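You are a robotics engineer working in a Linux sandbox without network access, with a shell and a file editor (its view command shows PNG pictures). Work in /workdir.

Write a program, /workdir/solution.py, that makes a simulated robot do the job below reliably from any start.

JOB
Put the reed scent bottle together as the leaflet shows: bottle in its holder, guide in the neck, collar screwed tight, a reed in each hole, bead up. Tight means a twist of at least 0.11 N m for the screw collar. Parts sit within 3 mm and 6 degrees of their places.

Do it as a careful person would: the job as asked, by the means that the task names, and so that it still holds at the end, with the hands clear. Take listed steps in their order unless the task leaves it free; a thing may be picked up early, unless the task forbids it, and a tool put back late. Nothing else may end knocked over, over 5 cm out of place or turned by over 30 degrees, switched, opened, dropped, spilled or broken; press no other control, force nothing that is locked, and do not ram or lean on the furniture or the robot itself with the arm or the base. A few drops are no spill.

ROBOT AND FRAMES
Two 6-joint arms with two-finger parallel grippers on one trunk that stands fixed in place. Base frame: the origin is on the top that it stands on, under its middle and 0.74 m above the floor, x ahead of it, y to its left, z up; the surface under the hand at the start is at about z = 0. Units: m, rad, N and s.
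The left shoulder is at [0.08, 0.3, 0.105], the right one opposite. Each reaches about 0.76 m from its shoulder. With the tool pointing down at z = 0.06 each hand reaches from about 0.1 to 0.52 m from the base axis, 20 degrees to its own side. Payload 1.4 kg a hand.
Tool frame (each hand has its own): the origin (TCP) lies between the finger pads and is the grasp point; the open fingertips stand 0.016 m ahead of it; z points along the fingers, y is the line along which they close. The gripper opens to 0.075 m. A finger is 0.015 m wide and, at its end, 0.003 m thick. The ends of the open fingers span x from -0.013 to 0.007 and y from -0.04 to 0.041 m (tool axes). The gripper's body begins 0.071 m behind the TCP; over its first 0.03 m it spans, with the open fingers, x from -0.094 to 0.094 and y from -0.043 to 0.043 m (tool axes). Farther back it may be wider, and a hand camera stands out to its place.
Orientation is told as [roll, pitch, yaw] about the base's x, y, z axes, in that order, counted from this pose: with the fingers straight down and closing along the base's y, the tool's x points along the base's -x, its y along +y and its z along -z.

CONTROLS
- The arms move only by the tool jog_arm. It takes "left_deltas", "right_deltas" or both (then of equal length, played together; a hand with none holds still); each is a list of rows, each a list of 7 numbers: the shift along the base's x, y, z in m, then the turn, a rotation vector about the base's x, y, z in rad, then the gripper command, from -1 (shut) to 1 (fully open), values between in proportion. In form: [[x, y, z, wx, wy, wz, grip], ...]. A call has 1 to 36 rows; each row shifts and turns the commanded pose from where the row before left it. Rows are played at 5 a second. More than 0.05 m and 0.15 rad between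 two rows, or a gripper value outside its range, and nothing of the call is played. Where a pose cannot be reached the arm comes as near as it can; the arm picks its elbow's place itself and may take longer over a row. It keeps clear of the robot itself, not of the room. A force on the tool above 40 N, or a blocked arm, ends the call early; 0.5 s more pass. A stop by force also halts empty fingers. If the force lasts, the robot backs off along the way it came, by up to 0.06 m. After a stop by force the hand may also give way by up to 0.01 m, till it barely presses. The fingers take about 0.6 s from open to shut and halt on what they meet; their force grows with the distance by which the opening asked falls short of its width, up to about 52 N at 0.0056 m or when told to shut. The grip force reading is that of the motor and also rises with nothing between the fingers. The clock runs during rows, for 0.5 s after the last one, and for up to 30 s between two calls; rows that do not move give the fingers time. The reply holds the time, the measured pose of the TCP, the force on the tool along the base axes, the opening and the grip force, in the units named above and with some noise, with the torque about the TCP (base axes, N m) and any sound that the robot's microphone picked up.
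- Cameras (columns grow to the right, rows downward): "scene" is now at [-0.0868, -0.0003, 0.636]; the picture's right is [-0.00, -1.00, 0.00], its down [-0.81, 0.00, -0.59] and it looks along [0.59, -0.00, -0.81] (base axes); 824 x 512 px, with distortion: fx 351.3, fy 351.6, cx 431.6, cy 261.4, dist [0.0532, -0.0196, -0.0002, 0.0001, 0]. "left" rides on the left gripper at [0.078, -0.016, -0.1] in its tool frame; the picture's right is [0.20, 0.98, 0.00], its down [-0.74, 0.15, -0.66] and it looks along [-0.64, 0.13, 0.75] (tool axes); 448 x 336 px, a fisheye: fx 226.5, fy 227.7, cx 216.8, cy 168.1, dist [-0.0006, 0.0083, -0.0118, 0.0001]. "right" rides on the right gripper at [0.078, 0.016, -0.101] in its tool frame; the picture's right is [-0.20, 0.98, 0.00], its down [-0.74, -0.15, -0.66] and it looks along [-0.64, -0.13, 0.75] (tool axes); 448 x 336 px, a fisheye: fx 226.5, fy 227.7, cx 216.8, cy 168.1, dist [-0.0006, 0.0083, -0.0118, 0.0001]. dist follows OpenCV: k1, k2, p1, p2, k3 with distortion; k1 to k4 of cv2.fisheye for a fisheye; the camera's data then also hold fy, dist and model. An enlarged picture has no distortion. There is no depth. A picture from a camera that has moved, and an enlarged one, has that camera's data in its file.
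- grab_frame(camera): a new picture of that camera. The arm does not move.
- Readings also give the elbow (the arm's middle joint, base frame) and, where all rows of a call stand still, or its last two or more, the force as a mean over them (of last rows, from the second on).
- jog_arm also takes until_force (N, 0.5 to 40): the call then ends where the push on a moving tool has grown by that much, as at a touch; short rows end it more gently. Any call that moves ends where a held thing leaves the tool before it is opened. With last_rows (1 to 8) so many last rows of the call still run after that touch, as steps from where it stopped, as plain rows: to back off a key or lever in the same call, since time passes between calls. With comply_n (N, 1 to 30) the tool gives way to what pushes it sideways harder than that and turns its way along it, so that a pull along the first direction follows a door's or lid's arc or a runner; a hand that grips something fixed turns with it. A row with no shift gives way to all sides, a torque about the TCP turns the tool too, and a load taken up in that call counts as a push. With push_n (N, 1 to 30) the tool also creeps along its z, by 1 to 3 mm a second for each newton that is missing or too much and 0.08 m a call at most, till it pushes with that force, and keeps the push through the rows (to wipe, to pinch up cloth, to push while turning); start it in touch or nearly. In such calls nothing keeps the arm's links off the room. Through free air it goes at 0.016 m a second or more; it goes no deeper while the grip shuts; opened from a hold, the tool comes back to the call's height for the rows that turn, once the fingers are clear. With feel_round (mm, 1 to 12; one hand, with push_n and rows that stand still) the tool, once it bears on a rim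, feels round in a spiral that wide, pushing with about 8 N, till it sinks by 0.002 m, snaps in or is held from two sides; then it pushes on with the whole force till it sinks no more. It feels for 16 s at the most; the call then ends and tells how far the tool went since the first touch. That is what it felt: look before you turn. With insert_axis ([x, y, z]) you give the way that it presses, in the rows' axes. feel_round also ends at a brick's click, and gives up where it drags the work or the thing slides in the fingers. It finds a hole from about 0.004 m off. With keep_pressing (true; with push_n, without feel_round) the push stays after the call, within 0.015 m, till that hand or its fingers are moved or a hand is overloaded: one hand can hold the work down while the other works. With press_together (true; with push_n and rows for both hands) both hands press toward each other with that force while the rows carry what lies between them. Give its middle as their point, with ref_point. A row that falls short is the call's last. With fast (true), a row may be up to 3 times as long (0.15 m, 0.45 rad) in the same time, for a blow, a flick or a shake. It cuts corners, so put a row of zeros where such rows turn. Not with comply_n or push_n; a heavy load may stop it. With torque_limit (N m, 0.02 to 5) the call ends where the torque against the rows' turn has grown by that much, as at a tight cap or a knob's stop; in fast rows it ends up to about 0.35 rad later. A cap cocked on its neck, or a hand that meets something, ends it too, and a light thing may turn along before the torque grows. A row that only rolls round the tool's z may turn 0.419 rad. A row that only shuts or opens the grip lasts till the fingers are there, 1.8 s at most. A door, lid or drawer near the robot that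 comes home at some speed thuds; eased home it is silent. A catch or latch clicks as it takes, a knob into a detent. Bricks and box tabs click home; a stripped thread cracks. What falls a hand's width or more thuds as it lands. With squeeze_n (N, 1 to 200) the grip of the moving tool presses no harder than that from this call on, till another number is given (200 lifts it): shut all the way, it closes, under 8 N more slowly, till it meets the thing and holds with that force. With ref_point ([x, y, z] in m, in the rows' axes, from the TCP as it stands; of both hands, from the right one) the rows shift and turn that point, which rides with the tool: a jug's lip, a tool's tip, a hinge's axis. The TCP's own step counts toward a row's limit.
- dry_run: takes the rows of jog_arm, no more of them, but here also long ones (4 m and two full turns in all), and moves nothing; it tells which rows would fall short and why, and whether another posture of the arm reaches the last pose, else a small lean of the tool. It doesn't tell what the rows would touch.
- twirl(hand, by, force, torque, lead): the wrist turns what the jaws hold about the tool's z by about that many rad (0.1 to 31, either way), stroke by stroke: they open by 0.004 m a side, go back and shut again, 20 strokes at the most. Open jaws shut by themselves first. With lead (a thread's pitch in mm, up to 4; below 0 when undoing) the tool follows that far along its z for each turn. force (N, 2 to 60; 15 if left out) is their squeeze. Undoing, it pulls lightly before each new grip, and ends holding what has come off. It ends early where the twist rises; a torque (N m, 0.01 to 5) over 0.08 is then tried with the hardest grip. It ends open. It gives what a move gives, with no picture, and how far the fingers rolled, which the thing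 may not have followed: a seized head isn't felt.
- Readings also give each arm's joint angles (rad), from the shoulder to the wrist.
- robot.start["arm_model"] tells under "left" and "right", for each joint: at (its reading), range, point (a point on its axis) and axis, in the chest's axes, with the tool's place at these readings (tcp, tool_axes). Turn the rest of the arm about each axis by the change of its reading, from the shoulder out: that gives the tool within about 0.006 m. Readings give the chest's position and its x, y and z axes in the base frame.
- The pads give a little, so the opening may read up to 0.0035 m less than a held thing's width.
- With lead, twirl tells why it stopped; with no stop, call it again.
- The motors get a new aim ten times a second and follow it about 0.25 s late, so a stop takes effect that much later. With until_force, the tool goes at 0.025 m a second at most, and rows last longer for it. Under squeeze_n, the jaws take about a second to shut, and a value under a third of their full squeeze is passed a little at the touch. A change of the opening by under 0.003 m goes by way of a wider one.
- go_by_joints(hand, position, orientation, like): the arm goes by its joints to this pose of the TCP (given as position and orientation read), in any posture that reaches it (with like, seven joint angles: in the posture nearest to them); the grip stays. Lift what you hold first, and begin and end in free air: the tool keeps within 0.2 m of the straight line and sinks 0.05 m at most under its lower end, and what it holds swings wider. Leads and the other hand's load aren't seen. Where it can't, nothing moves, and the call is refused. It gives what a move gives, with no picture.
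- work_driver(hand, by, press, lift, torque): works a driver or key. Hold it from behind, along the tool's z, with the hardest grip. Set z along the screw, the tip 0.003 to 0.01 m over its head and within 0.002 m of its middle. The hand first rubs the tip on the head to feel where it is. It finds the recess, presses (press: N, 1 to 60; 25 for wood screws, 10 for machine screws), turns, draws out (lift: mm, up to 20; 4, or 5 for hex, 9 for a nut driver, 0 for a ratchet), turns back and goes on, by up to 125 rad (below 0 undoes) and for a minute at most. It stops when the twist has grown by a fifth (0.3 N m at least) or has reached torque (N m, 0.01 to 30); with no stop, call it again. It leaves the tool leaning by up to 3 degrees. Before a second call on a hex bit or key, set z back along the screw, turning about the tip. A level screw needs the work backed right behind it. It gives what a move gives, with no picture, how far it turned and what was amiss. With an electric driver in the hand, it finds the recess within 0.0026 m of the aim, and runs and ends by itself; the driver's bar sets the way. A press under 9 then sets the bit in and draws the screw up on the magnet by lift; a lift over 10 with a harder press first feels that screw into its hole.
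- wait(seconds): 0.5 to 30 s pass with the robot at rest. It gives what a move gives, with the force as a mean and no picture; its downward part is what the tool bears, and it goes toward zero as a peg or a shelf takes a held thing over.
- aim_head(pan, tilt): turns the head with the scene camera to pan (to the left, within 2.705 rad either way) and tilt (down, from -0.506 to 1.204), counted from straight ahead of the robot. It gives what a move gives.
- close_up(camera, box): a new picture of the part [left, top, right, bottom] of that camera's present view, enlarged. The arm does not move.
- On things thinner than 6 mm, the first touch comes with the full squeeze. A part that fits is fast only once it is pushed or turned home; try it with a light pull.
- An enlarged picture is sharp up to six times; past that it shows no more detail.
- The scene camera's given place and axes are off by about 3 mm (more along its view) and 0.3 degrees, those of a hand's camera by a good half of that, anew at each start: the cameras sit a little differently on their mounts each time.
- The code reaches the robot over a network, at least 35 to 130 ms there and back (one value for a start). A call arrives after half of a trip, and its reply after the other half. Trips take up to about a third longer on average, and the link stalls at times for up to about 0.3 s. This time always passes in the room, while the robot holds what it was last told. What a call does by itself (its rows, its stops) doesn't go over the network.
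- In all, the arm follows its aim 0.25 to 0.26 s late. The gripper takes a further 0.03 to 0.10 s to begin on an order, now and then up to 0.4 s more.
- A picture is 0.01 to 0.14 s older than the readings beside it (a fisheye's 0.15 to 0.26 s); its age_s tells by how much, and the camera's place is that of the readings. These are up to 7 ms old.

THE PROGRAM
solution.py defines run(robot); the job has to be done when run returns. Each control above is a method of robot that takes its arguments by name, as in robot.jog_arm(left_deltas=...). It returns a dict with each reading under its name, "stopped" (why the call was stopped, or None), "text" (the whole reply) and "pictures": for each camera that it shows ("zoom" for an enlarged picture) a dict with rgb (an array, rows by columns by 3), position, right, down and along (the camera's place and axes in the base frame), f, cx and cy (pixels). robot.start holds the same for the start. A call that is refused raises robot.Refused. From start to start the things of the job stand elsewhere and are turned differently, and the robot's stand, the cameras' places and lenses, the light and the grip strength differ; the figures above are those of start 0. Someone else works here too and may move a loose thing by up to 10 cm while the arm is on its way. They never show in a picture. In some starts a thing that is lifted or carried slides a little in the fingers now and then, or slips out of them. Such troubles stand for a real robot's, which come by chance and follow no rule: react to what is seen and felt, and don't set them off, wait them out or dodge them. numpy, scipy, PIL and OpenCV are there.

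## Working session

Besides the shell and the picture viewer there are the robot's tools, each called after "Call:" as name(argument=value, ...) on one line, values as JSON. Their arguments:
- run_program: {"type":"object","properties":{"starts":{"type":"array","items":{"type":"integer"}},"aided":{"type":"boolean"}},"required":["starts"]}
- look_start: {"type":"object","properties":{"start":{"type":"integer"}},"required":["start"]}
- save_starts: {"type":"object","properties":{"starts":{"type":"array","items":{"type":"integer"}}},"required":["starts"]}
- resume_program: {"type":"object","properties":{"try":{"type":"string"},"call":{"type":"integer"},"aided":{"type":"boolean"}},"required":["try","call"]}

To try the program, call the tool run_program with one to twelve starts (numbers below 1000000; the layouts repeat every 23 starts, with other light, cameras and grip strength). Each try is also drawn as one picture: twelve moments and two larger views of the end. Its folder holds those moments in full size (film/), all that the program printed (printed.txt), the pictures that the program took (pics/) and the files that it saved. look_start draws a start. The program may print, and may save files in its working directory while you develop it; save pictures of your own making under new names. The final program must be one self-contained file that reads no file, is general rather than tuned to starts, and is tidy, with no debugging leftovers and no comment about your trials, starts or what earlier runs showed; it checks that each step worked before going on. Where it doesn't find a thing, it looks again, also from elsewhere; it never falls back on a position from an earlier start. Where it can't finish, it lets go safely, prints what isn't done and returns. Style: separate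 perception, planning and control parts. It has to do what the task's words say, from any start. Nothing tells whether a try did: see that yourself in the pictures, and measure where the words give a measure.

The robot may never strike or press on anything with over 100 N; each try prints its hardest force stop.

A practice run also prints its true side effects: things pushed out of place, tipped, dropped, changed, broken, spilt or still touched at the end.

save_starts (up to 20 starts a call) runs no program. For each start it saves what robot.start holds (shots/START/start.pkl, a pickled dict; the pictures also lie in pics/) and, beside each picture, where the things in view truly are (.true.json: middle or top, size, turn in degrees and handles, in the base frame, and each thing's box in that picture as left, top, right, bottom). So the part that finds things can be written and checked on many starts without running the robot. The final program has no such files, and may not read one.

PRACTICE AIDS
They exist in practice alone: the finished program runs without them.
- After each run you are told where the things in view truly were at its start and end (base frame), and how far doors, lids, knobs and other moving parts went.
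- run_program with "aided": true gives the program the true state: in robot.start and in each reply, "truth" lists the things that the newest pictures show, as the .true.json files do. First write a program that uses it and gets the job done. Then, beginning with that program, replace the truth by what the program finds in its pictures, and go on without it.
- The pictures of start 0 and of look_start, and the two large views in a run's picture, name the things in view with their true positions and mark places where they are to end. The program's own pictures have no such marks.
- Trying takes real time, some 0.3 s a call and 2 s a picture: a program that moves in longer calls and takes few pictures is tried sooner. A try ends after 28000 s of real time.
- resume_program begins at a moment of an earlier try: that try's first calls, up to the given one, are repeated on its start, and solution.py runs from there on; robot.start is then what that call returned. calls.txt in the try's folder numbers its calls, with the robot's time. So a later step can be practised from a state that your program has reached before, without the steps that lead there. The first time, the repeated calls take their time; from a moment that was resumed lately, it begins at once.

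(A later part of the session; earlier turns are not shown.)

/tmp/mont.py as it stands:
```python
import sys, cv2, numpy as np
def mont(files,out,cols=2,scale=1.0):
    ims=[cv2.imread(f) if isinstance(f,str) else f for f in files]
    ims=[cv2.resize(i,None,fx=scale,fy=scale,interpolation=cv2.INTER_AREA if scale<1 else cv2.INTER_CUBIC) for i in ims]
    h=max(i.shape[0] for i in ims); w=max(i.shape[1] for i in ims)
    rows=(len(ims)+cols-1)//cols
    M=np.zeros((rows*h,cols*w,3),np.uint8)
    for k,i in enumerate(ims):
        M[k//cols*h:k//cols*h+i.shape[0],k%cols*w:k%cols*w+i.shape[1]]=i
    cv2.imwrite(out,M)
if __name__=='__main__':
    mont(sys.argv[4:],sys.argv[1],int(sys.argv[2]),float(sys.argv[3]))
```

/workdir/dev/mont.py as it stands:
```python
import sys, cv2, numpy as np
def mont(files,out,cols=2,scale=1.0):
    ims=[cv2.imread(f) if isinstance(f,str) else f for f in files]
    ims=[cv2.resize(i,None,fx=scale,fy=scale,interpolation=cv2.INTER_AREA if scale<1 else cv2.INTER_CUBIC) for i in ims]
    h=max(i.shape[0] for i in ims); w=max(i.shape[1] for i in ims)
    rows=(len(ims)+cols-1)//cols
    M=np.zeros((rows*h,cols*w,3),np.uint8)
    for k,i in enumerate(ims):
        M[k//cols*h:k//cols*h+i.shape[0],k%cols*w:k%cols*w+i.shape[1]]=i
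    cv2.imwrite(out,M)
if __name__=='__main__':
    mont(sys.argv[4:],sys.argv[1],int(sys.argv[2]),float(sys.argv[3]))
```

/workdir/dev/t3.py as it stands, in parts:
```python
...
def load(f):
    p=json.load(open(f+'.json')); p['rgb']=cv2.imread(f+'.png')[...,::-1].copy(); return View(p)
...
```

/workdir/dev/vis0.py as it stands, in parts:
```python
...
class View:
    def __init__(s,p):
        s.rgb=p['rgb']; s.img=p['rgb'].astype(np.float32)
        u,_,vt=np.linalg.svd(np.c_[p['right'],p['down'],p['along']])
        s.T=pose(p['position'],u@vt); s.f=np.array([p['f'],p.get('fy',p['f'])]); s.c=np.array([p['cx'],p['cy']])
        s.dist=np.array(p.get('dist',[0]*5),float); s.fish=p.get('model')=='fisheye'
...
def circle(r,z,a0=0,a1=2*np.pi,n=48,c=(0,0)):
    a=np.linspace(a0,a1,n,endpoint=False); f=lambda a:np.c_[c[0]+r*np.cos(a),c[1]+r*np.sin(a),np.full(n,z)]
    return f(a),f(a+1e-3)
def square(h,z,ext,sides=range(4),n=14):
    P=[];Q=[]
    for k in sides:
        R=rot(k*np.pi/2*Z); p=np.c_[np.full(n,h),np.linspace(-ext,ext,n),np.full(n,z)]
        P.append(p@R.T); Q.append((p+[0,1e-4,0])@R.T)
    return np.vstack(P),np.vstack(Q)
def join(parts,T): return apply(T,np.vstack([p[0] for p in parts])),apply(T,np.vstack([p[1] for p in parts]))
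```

View /tmp/m1.png

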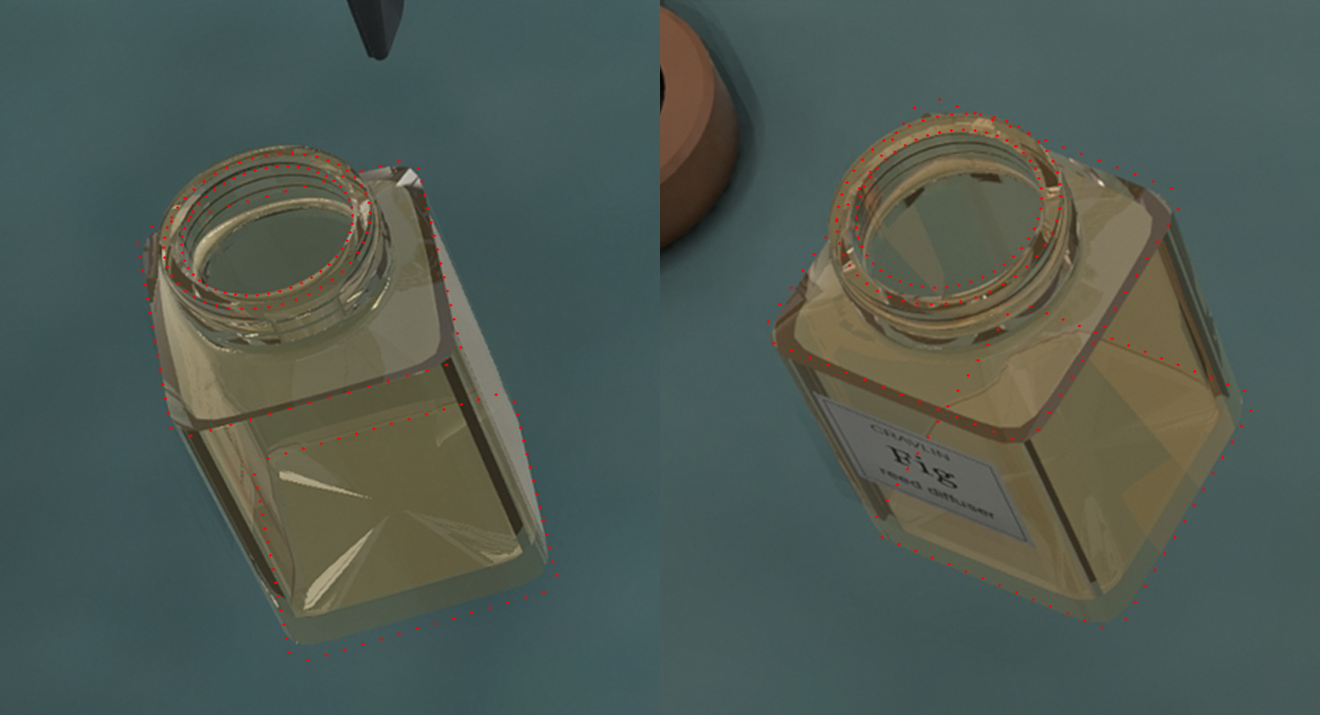

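```bash
mkdir -p /workdir/src; cd /workdir/src; cat > a_geometry.py <<'E'
"""Puts a reed scent bottle together: bottle, guide, collar, then five reeds.

The arms' readings are a few millimetres and degrees off, so every part is
measured in pictures against a model of its shape, and each picture of a hand
camera also corrects the model of that arm.

Parts of this file: geometry and shapes, perception, planning, control, the job.
Lengths are in metres and angles in radians; poses are 4 x 4 matrices.
"""
import heapq
import itertools
from dataclasses import dataclass, field

import cv2
import numpy as np
from scipy.spatial.transform import Rotation

# =============================================================================
# Geometry and shapes
# =============================================================================

X, Y, Z = np.eye(3)
DOWN = np.diag([-1.0, 1.0, -1.0])


class Trouble(Exception):
    """A step did not work out; the job may try it again."""


def rot(vector):
    return cv2.Rodrigues(np.asarray(vector, float).reshape(3))[0]


def rotvec(rotation):
    return Rotation.from_matrix(rotation).as_rotvec()


def pose(position=(0, 0, 0), rotation=np.eye(3)):
    matrix = np.eye(4)
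    matrix[:3, :3], matrix[:3, 3] = rotation, position
    return matrix


def upright(position, yaw=0.0):
    return pose(position, rot(yaw * Z))


def inv(matrix):
    return pose(-matrix[:3, :3].T @ matrix[:3, 3], matrix[:3, :3].T)


def apply(matrix, points):
    return np.asarray(points) @ matrix[:3, :3].T + matrix[:3, 3]


def shifted(matrix, shift):
    return pose(shift) @ matrix


def twisted(matrix, twist, centre):
    """The pose turned about a point by twist[3:] and shifted by twist[:3]."""
    turn = rot(twist[3:])
    return pose(centre + twist[:3] - turn @ centre, turn) @ matrix


def twist_between(start, end, centre):
    step = end @ inv(start)
    return np.r_[apply(step, centre) - centre, rotvec(step[:3, :3])]


def unit(vectors):
    return vectors / (np.linalg.norm(vectors, axis=-1, keepdims=True) + 1e-12)


def wrap(angle, period=2 * np.pi):
    return (angle + period / 2) % period - period / 2


def heading(angle):
    return np.array([np.cos(angle), np.sin(angle), 0.0])


def azimuth(vector):
    return np.arctan2(vector[1], vector[0])


def lean_of(matrix):
    return np.arccos(np.clip(matrix[2, 2], -1, 1))


def spread(across, up, lean, yaw):
    """Covariance of a twist, from its standard deviations."""
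    return np.diag(np.square([across, across, up, lean, lean, yaw]))


@dataclass(frozen=True)
class Prism:
    """A rounded rectangle swept along z; a cylinder where it has no straight sides."""
    radius: float
    bottom: float
    top: float
    half_x: float = 0.0
    half_y: float = 0.0

    def distance(self, points):
        x = np.abs(points[..., 0]) - self.half_x
        y = np.abs(points[..., 1]) - self.half_y
        side = np.hypot(np.maximum(x, 0), np.maximum(y, 0)) - self.radius
        ends = np.maximum(self.bottom - points[..., 2], points[..., 2] - self.top)
        return np.hypot(np.maximum(side, 0), np.maximum(ends, 0)) + np.minimum(np.maximum(side, ends), 0)


# How the inside of an edge differs from its outside, as weights on a view's
# channels: brightness, warmth, yellowness and the faint tint of the glass.
BRIGHTER = (1.0, 0, 0, 0)
DARKER = (-1.0, 0, 0, 0)
WARMER = (0, 2.0, 0, 0)
COOLER = (0, -2.0, 0, 0)
WOODEN = (0, 1.0, 1.0, 0)
PALE = (0.5, 1.0, 0, 0)
TINTED = (0, 0, 0, 2.0)


@dataclass(frozen=True)
class Ring:
    """A level edge; side tells which part of it shows: 'all', 'near' or 'far'."""
    radius: float
    z: float
    contrast: tuple
    side: str = 'all'
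    half_x: float = 0.0
    half_y: float = 0.0
    centre: tuple = (0.0, 0.0)
    sunken: bool = False


@dataclass(frozen=True)
class Shape:
    """A thing's body, the contrast of each prism's outline and its other edges."""
    name: str
    prisms: tuple
    outlines: tuple
    rings: tuple = ()
    period: float = 0.0         # turn after which it looks the same; 0 for a round thing
    colour: tuple = (0, 0, 0)   # brightness, warmth and yellowness over the table's

    @property
    def height(self):
        return max(prism.top for prism in self.prisms)

    @property
    def reach(self):
        return max(np.hypot(p.half_x, p.half_y) + p.radius for p in self.prisms)

    def distance(self, points):
        return np.min([prism.distance(points) for prism in self.prisms], axis=0)


@dataclass
class Thing:
    shape: Shape
    pose: np.ndarray = field(repr=False)

    @property
    def position(self):
        return self.pose[:3, 3]

    @property
    def middle(self):
        return apply(self.pose, self.shape.height / 2 * Z)

    @property
    def yaw(self):
        return azimuth(self.pose[:3, 0])

    def distance(self, points):
        return self.shape.distance(apply(inv(self.pose), points))


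REED_COUNT = 5
REED_PITCH = 0.034          # between the holes of the rack
REED_LENGTH = 0.161
BEAD_MIDDLE = 0.1535        # above the reed's tip
RACK_FLOOR = 0.008
SOCKET_FLOOR = 0.012
BOTTLE_FLOOR = 0.005
GUIDE_FLANGE = (0.0095, 0.012)
HOLES = np.array([0.01045 * heading(k * 2 * np.pi / REED_COUNT) + 0.022 * Z for k in range(REED_COUNT)])
LEAFLET_LEAN = 0.52

HOLDER = Shape(
    'holder', (Prism(0.010, 0, 0.032, 0.050, 0.050),), (PALE,),
    (Ring(0.010, 0.032, BRIGHTER, 'near', 0.050, 0.050),
     Ring(0.003, 0.0303, DARKER, 'all', 0.0227, 0.0227, sunken=True)),
    np.pi / 2, (0.56, 0.31, 0.05))
BOTTLE = Shape(
    'bottle', (Prism(0.0045, 0, 0.070, 0.0205, 0.0205), Prism(0.018, 0.070, 0.088)), (TINTED, TINTED),
    (), np.pi / 2, (0.08, 0.29, 0.24))
GUIDE = Shape(
    'guide', (Prism(0.0138, 0, GUIDE_FLANGE[0]), Prism(0.0185, *GUIDE_FLANGE), Prism(0.0155, GUIDE_FLANGE[1], 0.022)),
    (None, PALE, None),
    (Ring(0.0155, 0.022, BRIGHTER),)
    + tuple(Ring(0.00427, 0.022, DARKER, centre=tuple(hole[:2])) for hole in HOLES)
    + tuple(Ring(0.0026, 0.0204, DARKER, 'far', centre=tuple(hole[:2]), sunken=True) for hole in HOLES),
    2 * np.pi / REED_COUNT, (0.55, 0.28, 0.02))
COLLAR = Shape(
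    'collar', (Prism(0.02445, 0.001, 0.0174), Prism(0.0229, 0.0174, 0.019)), (WARMER, WARMER),
    (Ring(0.02445, 0.0174, BRIGHTER, 'near'), Ring(0.0162, 0.019, DARKER, 'far'), Ring(0.0162, 0.019, COOLER, 'near')),
    0.0, (-0.25, 0.52, 0.22))
RACK = Shape(
    'rack', (Prism(0.005, 0, 0.044, 0.085, 0.025),), (WOODEN,),
    (Ring(0.005, 0.044, BRIGHTER, 'near', 0.085, 0.025),), np.pi, (0.25, 0.44, 0.30))
REED = Shape(
    'reed', (Prism(0.002, 0, 0.147), Prism(0.0055, 0.147, 0.159), Prism(0.0035, 0.159, REED_LENGTH)),
    (DARKER, WOODEN, WOODEN), (), 0.0, (0.3, 0.44, 0.30))
LEAFLET = Shape('leaflet', (Prism(0.002, 0, 0.303, 0.0, 0.208),), (WARMER,), (), 2 * np.pi, (0.5, 0.31, 0.07))
E
cat > b_perception.py <<'E'
# =============================================================================
# Perception
# =============================================================================

class View:
    """A picture with its camera; colours are counted from those of the table."""

    def __init__(self, picture, table=None):
        self.rgb = np.asarray(picture['rgb'])
        self.size = np.array(self.rgb.shape[1::-1])
        left, _, right = np.linalg.svd(np.c_[picture['right'], picture['down'], picture['along']])
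        self.pose = pose(picture['position'], left @ right)
        self.focal = np.array([picture['f'], picture.get('fy', picture['f'])])
        self.centre = np.array([picture['cx'], picture['cy']])
        self.dist = np.array(picture.get('dist', np.zeros(5)), float)
        self.fisheye = picture.get('model') == 'fisheye'
        self.balls = np.zeros((0, 4))       # the robot's body, which hides things

        smooth = cv2.GaussianBlur(self.rgb.astype(np.float32), (0, 0), 0.6) + 6
        red, green, blue = np.log(smooth).transpose(2, 0, 1)
        colours = np.dstack([np.log(smooth.mean(2)), red - green, green - blue])
        self.table = self._table_colour(colours) if table is None else table
        colours -= self.table
        colours[..., 1:] = cv2.GaussianBlur(colours[..., 1:], (0, 0), 0.7)
        self.channels = np.dstack([colours, np.clip(colours[..., 1:], 0.0, 0.13).sum(2)])

    @staticmethod
    def _table_colour(colours):
        flat = colours[::3, ::3].reshape(-1, 3)
        flat = flat[flat[:, 0] > np.percentile(flat[:, 0], 20)]
        return np.median(flat[flat[:, 1] < np.percentile(flat[:, 1], 5) + 0.08], axis=0)

    @property
    def eye(self):
        return self.pose[:3, 3]

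    def project(self, points):
        local, k = apply(inv(self.pose), points), self.dist
        across = np.linalg.norm(local[..., :2], axis=-1, keepdims=True) + 1e-12
        if self.fisheye:
            r = np.arctan2(across, local[..., 2:])
            r = r * np.polyval([k[3], k[2], k[1], k[0], 1], r * r)
        else:
            r = across / np.maximum(local[..., 2:], 1e-3)
            r = r * np.polyval([k[1], k[0], 1], np.minimum(r * r, 2.5))
        return local[..., :2] / across * r * self.focal + self.centre

    def rays(self, pixels):
        matrix = np.array([[self.focal[0], 0, self.centre[0]], [0, self.focal[1], self.centre[1]], [0, 0, 1]])
        undistort = cv2.fisheye.undistortPoints if self.fisheye else cv2.undistortPoints
        flat = undistort(np.asarray(pixels, float).reshape(-1, 1, 2), matrix, self.dist).reshape(-1, 2)
        return unit(np.c_[flat, np.ones(len(flat))] @ self.pose[:3, :3].T)

    def at_height(self, pixels, z):
        rays = self.rays(pixels)
        return self.eye + rays * (z - self.eye[2]) / np.minimum(rays[:, 2:], -1e-3)

    def slopes(self, points):
        """Pixels moved per metre along each base axis, as an n x 2 x 3 array."""
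        return np.stack([self.project(points + 1e-5 * axis) - self.project(points) for axis in (X, Y, Z)], -1) / 1e-5

    def scale(self, point):
        return np.sqrt(np.prod(np.linalg.svd(self.slopes(point), compute_uv=False)))

    def sample(self, pixels):
        grid = np.float32(pixels).reshape(len(pixels), -1, 2)
        values = cv2.remap(self.channels, grid[..., 0], grid[..., 1], cv2.INTER_CUBIC, borderMode=cv2.BORDER_REPLICATE)
        return values.reshape(*pixels.shape[:-1], -1)

    def shows(self, points, others=()):
        """Which points lie in the picture, hidden neither by the robot nor by other things."""
        pixels = self.project(points)
        shown = np.all((pixels > 3) & (pixels < self.size - 4), axis=1)
        way = self.eye - points
        length, way = np.linalg.norm(way, axis=1), unit(way)
        balls = self.balls[np.linalg.norm(self.balls[:, :3] - self.eye, axis=1) > self.balls[:, 3] + 0.02]
        offsets = balls[None, :, :3] - points[:, None]
        along = np.clip(np.einsum('nbk,nk->nb', offsets, way), 0, length[:, None])
        shown &= np.all(np.linalg.norm(offsets - along[..., None] * way[:, None], axis=2) > balls[:, 3] + 0.001, axis=1)
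        marched = points[:, None] + np.arange(0.003, 0.15, 0.002)[:, None] * way[:, None]
        for other in others:
            shown &= other.distance(marched).min(1) > 0.0007
        return shown


@dataclass
class Edges:
    """Points on edges, in their thing's frame, with the way along and out of each."""
    points: np.ndarray
    along: np.ndarray
    outward: np.ndarray
    contrast: np.ndarray

    def __getitem__(self, keep):
        return Edges(self.points[keep], self.along[keep], self.outward[keep], self.contrast[keep])

    @staticmethod
    def of(points, along, outward, contrast):
        return Edges(points, *(np.broadcast_to(part, (len(points), np.shape(part)[-1]))
                               for part in (along, outward, contrast)))

    @staticmethod
    def joined(parts):
        return Edges(*(np.vstack(column) for column in zip(*(vars(part).values() for part in parts))))

    def moved(self, matrix):
        turn = matrix[:3, :3].T
        return Edges(apply(matrix, self.points), self.along @ turn, self.outward @ turn, self.contrast)


def ring_edges(ring, step):
    if ring.half_x == ring.half_y == 0:
        angles = np.linspace(0, 2 * np.pi, max(12, int(2 * np.pi * ring.radius / step)), endpoint=False)
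        outward = np.array([heading(angle) for angle in angles])
        points = ring.radius * outward
    else:
        sides = [(normal, normal * (depth + ring.radius) + np.cross(Z, normal) * offset)
                 for normal, depth, half in ((X, ring.half_x, ring.half_y), (-X, ring.half_x, ring.half_y),
                                             (Y, ring.half_y, ring.half_x), (-Y, ring.half_y, ring.half_x))
                 for offset in np.arange(step / 2 - half, half, step)]
        outward, points = np.array(sides).transpose(1, 0, 2)
    return Edges.of(points + [*ring.centre, ring.z], np.cross(Z, outward), outward, ring.contrast)


def side_edges(prism, contrast, eye, step):
    """The two upright lines along which a prism's side turns away from the eye."""
    lines = []
    for turn in (1, -1):
        corners = np.array([[i * prism.half_x, j * prism.half_y, 0] for i in (1, -1) for j in (1, -1)])
        ways = (eye - corners) * [1, 1, 0]
        offsets = np.arccos(np.clip(prism.radius / np.linalg.norm(ways, axis=1), 0, 1))
        normals = np.array([heading(azimuth(way) + turn * offset) for way, offset in zip(ways, offsets)])
        k = np.argmax((corners * normals).sum(1))
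        heights = np.arange(prism.bottom + min(step, 0.002), prism.top - 0.001, step)
        lines.append(Edges.of(corners[k] + prism.radius * normals[k] + heights[:, None] * Z, Z, normals[k], contrast))
    return lines


def shape_edges(shape, eye):
    """The edges of a shape that show from a point given in its frame."""
    step = np.clip(shape.reach / 12, 0.0016, 0.012)
    depths = np.geomspace(0.0004, 2 * shape.reach + shape.height, 36)

    def is_free(points, both_ways):
        steps = np.r_[-depths, 0, depths] if both_ways else depths
        return shape.distance(points[:, None] + steps[:, None] * unit(eye - points)[:, None]).min(1) > 0

    found = []
    for prism, contrast in zip(shape.prisms, shape.outlines):
        if contrast is None:
            continue
        rims = [ring_edges(Ring(prism.radius, z, contrast, 'all', prism.half_x, prism.half_y), step)
                for z in (prism.bottom, prism.top)]
        edges = Edges.joined(rims + side_edges(prism, contrast, eye, step))
        across = unit(np.cross(edges.along, eye - edges.points))
        ahead, behind = (is_free(edges.points + sign * 0.00025 * across, True) for sign in (1, -1))
        edges.outward = np.where(ahead[:, None], across, -across)
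        found.append(edges[ahead != behind])
    for ring in shape.rings:
        edges = ring_edges(ring, step)
        way = unit(eye - edges.points)
        facing = (edges.outward * way).sum(1)
        keep = {'all': facing < 2, 'near': facing > 0.15, 'far': facing < -0.05}[ring.side] & (way[:, 2] > 0.2)
        keep &= facing < way[:, 2] if ring.sunken else is_free(edges.points + 0.0003 * (edges.outward + Z), False)
        found.append(edges[keep])
    return Edges.joined(found)


def edges_in_view(view, things, others=()):
    """The edges of some things that a view should show, in the base frame."""
    parts = []
    for thing in things:
        edges = shape_edges(thing.shape, apply(inv(thing.pose), view.eye)).moved(thing.pose)
        hiding = [other for other in (*things, *others) if other is not thing]
        parts.append(edges[view.shows(edges.points, hiding)])
    return Edges.joined(parts)


def inward_normals(view, edges):
    slopes = view.slopes(edges.points)
    normals = unit(np.einsum('nij,nj->ni', slopes, edges.along))[:, ::-1] * [1, -1]
    return normals * -np.sign(np.einsum('nij,nj,ni->n', slopes, edges.outward, normals))[:, None]


def best_shift(view, edges, covariance):
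    """The shift in the picture, likely under a 2 x 2 covariance, at which the edges match best."""
    pixels, normals = view.project(edges.points), inward_normals(view, edges)
    blur = np.clip(np.ptp(pixels, axis=0).max() / 90, 0.8, 3.0)
    span = int(min(3.5 * np.sqrt(np.linalg.eigvalsh(covariance).max()), 150)) + 2
    smooth = cv2.GaussianBlur(view.channels, (0, 0), blur)
    slopes = {}
    score = np.zeros((2 * span + 1, 2 * span + 1), np.float32)
    stride = max(1, len(pixels) // 150)
    for (u, v), normal, contrast in zip(np.int32(pixels.round())[::stride], normals[::stride], edges.contrast[::stride]):
        key = tuple(contrast)
        if key not in slopes:
            slopes[key] = [np.pad(g * 2.5 * blur, span) for g in np.gradient(smooth @ np.float32(contrast))[::-1]]
        if 0 <= u < view.size[0] and 0 <= v < view.size[1]:
            gu, gv = (g[v:v + 2 * span + 1, u:u + 2 * span + 1] for g in slopes[key])
            across, along = normal[0] * gu + normal[1] * gv, normal[1] * gu - normal[0] * gv
            score += np.clip(across - 0.7 * np.abs(along), 0, 0.15)
    score /= 0.15 * len(pixels[::stride])
    shifts = np.dstack(np.meshgrid(*[np.arange(-span, span + 1)] * 2))
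    score -= 0.008 * np.einsum('vui,ij,vuj->vu', shifts, np.linalg.inv(covariance + np.eye(2)), shifts)
    return shifts.reshape(-1, 2)[score.argmax()], score.max(), blur


def nearest_edges(view, edges, width):
    """For each edge point: its inward normal, and the offset and strength of the step found along it."""
    pixels, normals = view.project(edges.points), inward_normals(view, edges)
    offsets = np.arange(-width - 2, width + 2.01, 0.5)
    sideways = np.array([-1.0, 0, 1])[:, None] * (normals[:, ::-1] * [1, -1])[:, None, None]
    grid = pixels[:, None, None] + offsets[:, None, None] * normals[:, None, None] + sideways
    profile = np.einsum('ntc,nc->nt', view.sample(grid).mean(2), edges.contrast)
    steps, offsets = profile[:, 5:] - profile[:, :-5], offsets[:-5] + 1.25
    inner = steps[:, 1:-1]
    peaks = np.where((inner >= steps[:, :-2]) & (inner >= steps[:, 2:]), np.maximum(inner, 0), 0)
    k = np.argmax(np.sqrt(peaks) * np.exp(-0.5 * (offsets[1:-1] / width) ** 2), axis=1)
    rows = np.arange(len(k))
    before, peak, after = steps[rows, k], steps[rows, k + 1], steps[rows, k + 2]
    fine = np.clip(0.5 * (before - after) / np.minimum(before - 2 * peak + after, -1e-9), -1, 1)
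    return normals, offsets[k + 1] + 0.5 * fine, peaks[rows, k]


@dataclass
class Fit:
    """How things have to be moved, as a twist about a centre, to match the pictures."""
    twist: np.ndarray
    centre: np.ndarray
    information: np.ndarray
    quality: float      # share of the expected edges that were found

    def moved(self, matrix):
        return twisted(matrix, self.twist, self.centre)


NO_FIT = Fit(np.zeros(6), np.zeros(3), np.zeros((6, 6)), 0.0)


def twist_slopes(view, points, centre):
    """Pixels moved per unit of a twist about a centre, as an n x 2 x 6 array."""
    slopes = view.slopes(points)
    return np.concatenate([slopes, np.cross((points - centre)[:, None], slopes)], axis=2)


def fit_edges(views, edges_of, centre, prior, search=True):
    """Moves a rigid set of edges onto those of the pictures.

    edges_of(view, step) gives the edges that show after a rigid step.
    """
    twist, blur = np.zeros(6), 1.0
    step_of = lambda: twisted(np.eye(4), twist, centre)
    if search:
        rows, shifts = [], []
        for view in views:
            edges = edges_of(view, step_of())
            if len(edges.points) < 12:
                return NO_FIT
            rows.append(twist_slopes(view, edges.points, centre).mean(0))
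            shift, _, blur = best_shift(view, edges, rows[-1] @ prior @ rows[-1].T)
            shifts.append(shift)
        rows, shifts = np.vstack(rows), np.concatenate(shifts)
        twist = prior @ rows.T @ np.linalg.solve(rows @ prior @ rows.T + 0.25 * np.eye(len(rows)), shifts)

    firmness = np.linalg.inv(prior)
    for stage, width in enumerate((3.0 * blur + 1, 3.0 * blur + 1, 2.0 * blur + 1, blur + 1.5, 2.0, 2.0)):
        if stage in (0, 2, 4):
            shown = [edges_of(view, step_of()).moved(inv(step_of())) for view in views]
            if min(len(edges.points) for edges in shown) < 12:
                return NO_FIT
        rows, offsets, found, noise = [], [], [], []
        for view, edges in zip(views, shown):
            edges = edges.moved(step_of())
            normals, offset, strength = nearest_edges(view, edges, width)
            rows.append(np.einsum('ni,nij->nj', normals, twist_slopes(view, edges.points, centre + twist[:3])))
            offsets.append(offset)
            found.append(strength > 0.035)
            noise.append(np.full(len(offset), np.hypot(0.3, 0.00012 * view.scale(centre))))
        rows, offsets, found, noise = map(np.concatenate, (rows, offsets, found, noise))
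        change, tolerance = np.zeros(6), np.maximum(1.5 * noise, 0.25 * width)
        for _ in range(6):
            misses = offsets - rows @ change
            weights = found / (1 + (misses / tolerance) ** 2) ** 2 / (2.5 * noise) ** 2
            information = rows.T @ (weights[:, None] * rows)
            change = np.linalg.solve(information + firmness, rows.T @ (weights * offsets) - firmness @ twist)
        twist = twist + change
    return Fit(twist, centre, information, np.mean(found & (np.abs(offsets - rows @ change) < 2.5 * noise)))


def fit_things(views, things, prior, others=(), search=True):
    """Fits things that are fixed to each other; the twist is about the first one's middle."""
    def edges_of(view, step):
        return edges_in_view(view, [Thing(thing.shape, step @ thing.pose) for thing in things], others)
    return fit_edges(views, edges_of, things[0].middle, prior, search)


def fit_any_yaw(view, thing, prior, others=(), tries=6):
    """Fits a thing of unknown yaw. Gives it as found, and the fit's quality."""
    best = thing, 0.0
    for yaw in np.arange(tries if thing.shape.period else 1) * thing.shape.period / tries:
        turned = Thing(thing.shape, thing.pose @ upright(np.zeros(3), yaw))
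        fit = fit_things([view], [turned], prior, others)
        if fit.quality > best[1]:
            best = Thing(thing.shape, fit.moved(turned.pose)), fit.quality
    return best


def likeness(view, colour):
    """How much each pixel has a colour, from 0 to 1."""
    return np.exp(-0.5 * np.square((view.channels[..., :3] - colour) / [0.35, 0.06, 0.07]).sum(2))


def on_table(points):
    return (points[..., 0] > -0.08) & (points[..., 0] < 0.72) & (np.abs(points[..., 1]) < 0.66)


def candidates(view, shape, count=4):
    """Places where a blob of a thing's colour and size stands out from the table, the likeliest first."""
    cell = 0.003
    grid = np.dstack([*np.meshgrid(np.arange(-0.08, 0.72, cell), np.arange(-0.66, 0.66, cell), indexing='ij')])
    grid = np.dstack([grid, np.full(grid.shape[:2], 0.7 * shape.height)])
    pixels = np.float32(view.project(grid))
    from_above = lambda image: cv2.remap(np.float32(image), pixels[..., 0], pixels[..., 1], cv2.INTER_LINEAR)
    like, table = from_above(likeness(view, shape.colour)), from_above(np.abs(view.channels[..., 1]) < 0.1)
    size = max(shape.reach, shape.height / 2) / cell
    inner, outer = (cv2.GaussianBlur(like, (0, 0), factor * size) for factor in (0.5, 1.3))
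    score = (inner - outer) * (0.15 + cv2.GaussianBlur(table, (0, 0), 1.3 * size))
    places = []
    for _ in range(count):
        i, j = np.unravel_index(score.argmax(), score.shape)
        if score[i, j] < 0.015:
            break
        places.append(grid[i, j] * [1, 1, 0])
        cv2.circle(score, (int(j), int(i)), int(1.5 * size), 0, -1)
    return places


def find_leaflet(view):
    """The leaning board whose foot and lower sides stand out best from the table, or None."""
    half = LEAFLET.prisms[0].half_y
    foot = np.linspace(-half, half, 24)[:, None] * Y
    sides = [sign * half * Y + np.linspace(0.01, 0.11, 6)[:, None] * Z for sign in (1, -1)]
    inward = np.vstack([np.tile(way, (count, 1)) for way, count in ((Z, 24), (-Y, 6), (Y, 6))])
    outline = np.vstack([foot, *sides])
    places = np.array([[x, y, 0] for x in np.arange(0.25, 0.68, 0.006) for y in np.arange(-0.45, 0.45, 0.012)])
    best = 0.4, None
    for yaw in np.arange(-0.6, 0.61, 0.04):
        turn = rot(yaw * Z) @ rot(LEAFLET_LEAN * Y)
        inside, outside = (view.sample(view.project(places[:, None] + (outline + depth * inward) @ turn.T))
                           for depth in (0.008, -0.014))
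        score = np.mean((inside[..., 1] > 0.2) & (inside[..., 0] > 0.1) & (outside[..., 1] < 0.13), axis=1)
        if score.max() > best[0]:
            best = score.max(), Thing(LEAFLET, pose(places[score.argmax()], turn))
    return best[1]


def reeds_in_rack(view, rack, others=()):
    """The reeds that stand in the rack, each leaning as its bead shows."""
    slots = [Thing(REED, upright(apply(rack.pose, [(k - (REED_COUNT - 1) / 2) * REED_PITCH, 0, RACK_FLOOR])))
             for k in range(REED_COUNT)]
    reeds = []
    for reed in slots:
        def edges_of(view, step):
            return edges_in_view(view, [Thing(REED, step @ reed.pose)], [rack, *others])
        fit = fit_edges([view], edges_of, reed.position + 0.025 * Z, spread(0.0008, 0.001, 0.022, 1e-4))
        if fit.quality > 0.45:
            reeds.append(Thing(REED, fit.moved(reed.pose)))
    return reeds


E
cat > ../dev/lib.py <<'E'
import glob, sys, pickle, json, time
import numpy as np
np.set_printoptions(precision=2,suppress=True,linewidth=200)
sys.path.insert(0,'/workdir/dev')
from mont import mont
open('/workdir/dev/sol.py','w').write(''.join(open(f).read() for f in sorted(glob.glob('/workdir/src/[a-z]_*.py'))))
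from sol import *
import sol
NAMES={'bottle holder':HOLDER,'diffuser bottle':BOTTLE,'reed guide':GUIDE,'screw collar':COLLAR,'reed rack':RACK}
STARTS=list(range(27))+[28,29,31]
def truth_of(i):
    th={}
    for j in (i,i%23,i%23+23):
      for c in ('scene','left','right'):
        try:
            for x in json.load(open(f'/workdir/shots/{j}/pics/000_{c}.true.json'))['things']: th.setdefault(x['name'],x)
        except FileNotFoundError: pass
    return th
def true_thing(t): return Thing(NAMES[t['name']],upright(np.array(t['centre'])*[1,1,0],np.radians(t['yaw']+(36 if t['name']=='reed guide' else 0))))
def overlay(v,edges=None,scale=1,im=None,gamma=.7):
    if im is None: im=cv2.resize(np.ascontiguousarray((255*(v.rgb[...,::-1]/255.)**gamma).astype(np.uint8)),None,fx=scale,fy=scale,interpolation=cv2.INTER_CUBIC)
    if edges is not None and len(edges.points):
        n,o,s=nearest_edges(v,edges,2.0)
        for p,oo,ss in zip(v.project(edges.points),o,s):
            cv2.circle(im,tuple(np.int32(((p+.5)*scale-.5)*16)),13,(0,255,0) if ss>.035 and abs(oo)<1.1 else (0,0,255),-1,cv2.LINE_AA,4)
    return im
E
cd ../dev; cat > t8.py <<'E'
from lib import *
ims=[]
for i in STARTS:
    s=pickle.load(open(f'/workdir/shots/{i}/start.pkl','rb')); v=View(s['pictures']['scene']); th=truth_of(i); out=[]; t0=time.time()
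    for n,sh in NAMES.items():
        c=candidates(v,sh)
        if n not in th: out.append(f'{sh.name} ?'); continue
        d=[np.linalg.norm(p[:2]-th[n]['centre'][:2]) for p in c]
        k=int(np.argmin(d)) if d else -1
        out.append(f'{sh.name} {k}/{len(c)} {min(d+[1])*1000:3.0f}')
    L=find_leaflet(v); t=th.get('leaflet')
    if L is not None and t is not None:
        T=upright(np.array(t['centre'])*[1,1,0],np.radians(t['yaw']+90)); out.append('leaflet %s %.0f'%(np.round(apply(inv(T),L.position)[:2]*1000),np.degrees(L.yaw)-t['yaw']-90))
    else: out.append(str(L is not None))
    print(i,' | '.join(out),'%.1fs'%(time.time()-t0))
E
python3 t8.py
```

```text
0 holder 0/4   4 | bottle 0/4   8 | guide 0/4  10 | collar 0/4  12 | rack 0/4   3 | leaflet [-85.   0.] -4 4.4s
1 holder ? | bottle 0/4   4 | guide 0/4  10 | collar 0/4   9 | rack 0/4   7 | leaflet [-76.  -6.] 0 4.4s
2 holder 0/4   9 | bottle 0/4  11 | guide 0/4   6 | collar 0/4  13 | rack 0/2   9 | leaflet [-89.   4.] -2 4.5s
3 holder 1/4  10 | bottle 0/4   8 | guide 0/4   6 | collar 0/4  13 | rack 0/2  19 | leaflet [-90.  -6.] 1 4.6s
4 holder 1/4   4 | bottle 0/4  11 | guide 0/4   8 | collar 0/4   7 | rack 0/4  23 | True 4.4s
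5 holder 2/4  17 | bottle 0/4   3 | guide 0/4   6 | collar 0/4  14 | rack 0/3  21 | True 4.0s
6 holder 0/4   7 | bottle 0/4  13 | guide 0/4   4 | collar 0/4  14 | rack 0/2   7 | leaflet [-87.  -4.] -2 4.7s
7 holder 0/4   4 | bottle 0/4   6 | guide 0/4  12 | collar 0/4  15 | rack 0/2  10 | True 4.6s
8 holder 1/4  16 | bottle 0/4  19 | guide 0/4   4 | collar 0/4   9 | rack 0/4  21 | True 4.5s
9 holder 0/4 364 | bottle 0/4  15 | guide 0/4   6 | collar 0/4   8 | rack 0/2   6 | leaflet [-86.   6.] -0 4.2s
10 holder 3/4  18 | bottle 0/4   4 | guide 0/4   2 | collar 1/3  18 | rack 0/2  56 | leaflet [-102.    7.] 1 4.0s
11 holder 1/4   2 | bottle 0/4   9 | guide 0/4  11 | collar 0/4   8 | rack 0/1  13 | True 4.1s
12 holder ? | bottle 0/4  13 | guide 0/4   0 | collar 0/4  13 | rack 0/2  15 | True 4.3s
13 holder 3/4  17 | bottle 0/4  16 | guide 0/4   3 | collar 0/4  14 | rack 0/1   9 | leaflet [-91.   0.] 1 4.2s
14 holder 1/4   9 | bottle 0/4  14 | guide 0/4   7 | collar 0/4  12 | rack 0/4  10 | leaflet [-89.   3.] 0 4.0s
15 holder 2/4   3 | bottle 0/4   4 | guide 0/4  18 | collar 0/4   7 | rack 0/1  22 | leaflet [-77.   1.] -1 3.8s
16 holder 1/4  10 | bottle 1/4  33 | guide 0/4   1 | collar 3/4 413 | rack 0/3   2 | leaflet [-88.  -5.] -2 4.0s
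17 holder 1/4  15 | bottle 0/4  15 | guide 0/4   1 | collar 0/4  15 | rack 0/3  13 | leaflet [-96.  -3.] -2 4.0s
18 holder 3/4  14 | bottle 0/4   9 | guide 0/4   2 | collar 0/4   9 | rack 0/2   4 | leaflet [-88.  14.] -2 4.1s
19 holder 2/4   9 | bottle 0/4   6 | guide 0/4   7 | collar 0/4   9 | rack 0/1  53 | leaflet [-92.  -7.] 0 3.5s
20 holder 0/4  11 | bottle 0/4  31 | guide 0/4   9 | collar 0/4  11 | rack 0/1   4 | leaflet [-85.   3.] -2 4.7s
21 holder 0/4   9 | bottle 0/4  14 | guide 0/4   2 | collar 0/4  10 | rack 0/2   3 | leaflet [-94.   5.] -1 4.1s
22 holder 2/4  16 | bottle 0/4  10 | guide 0/4   4 | collar 0/4  14 | rack 0/2  19 | leaflet [-90.  -7.] -1 3.7s
23 holder 0/4   7 | bottle 0/4  10 | guide 0/4  11 | collar 0/4  10 | rack 0/2   3 | leaflet [-85.   0.] -2 4.2s
24 holder ? | bottle 0/4  21 | guide 0/4   4 | collar 0/4  14 | rack 0/3   4 | leaflet [-94.  -3.] 0 4.4s
25 holder 1/4  12 | bottle 0/4  14 | guide 0/4   7 | collar 0/4  10 | rack 0/1   7 | leaflet [-91.   3.] -1 4.1s
26 holder 0/4  15 | bottle 0/4   8 | guide 0/4   5 | collar 0/4  15 | rack 0/2  24 | leaflet [-90.  -6.] 1 3.7s
28 holder 1/4  17 | bottle 0/4   7 | guide 0/4   6 | collar 0/4  13 | rack 0/1   6 | True 4.2s
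29 holder 0/4  10 | bottle 0/4  17 | guide 0/4   2 | collar 0/4  12 | rack 0/3  10 | leaflet [-82.  -4.] -2 4.2s
31 holder 0/4  25 | bottle 0/4  14 | guide 0/4   7 | collar 0/4  18 | rack 0/4  16 | True 4.1s
```

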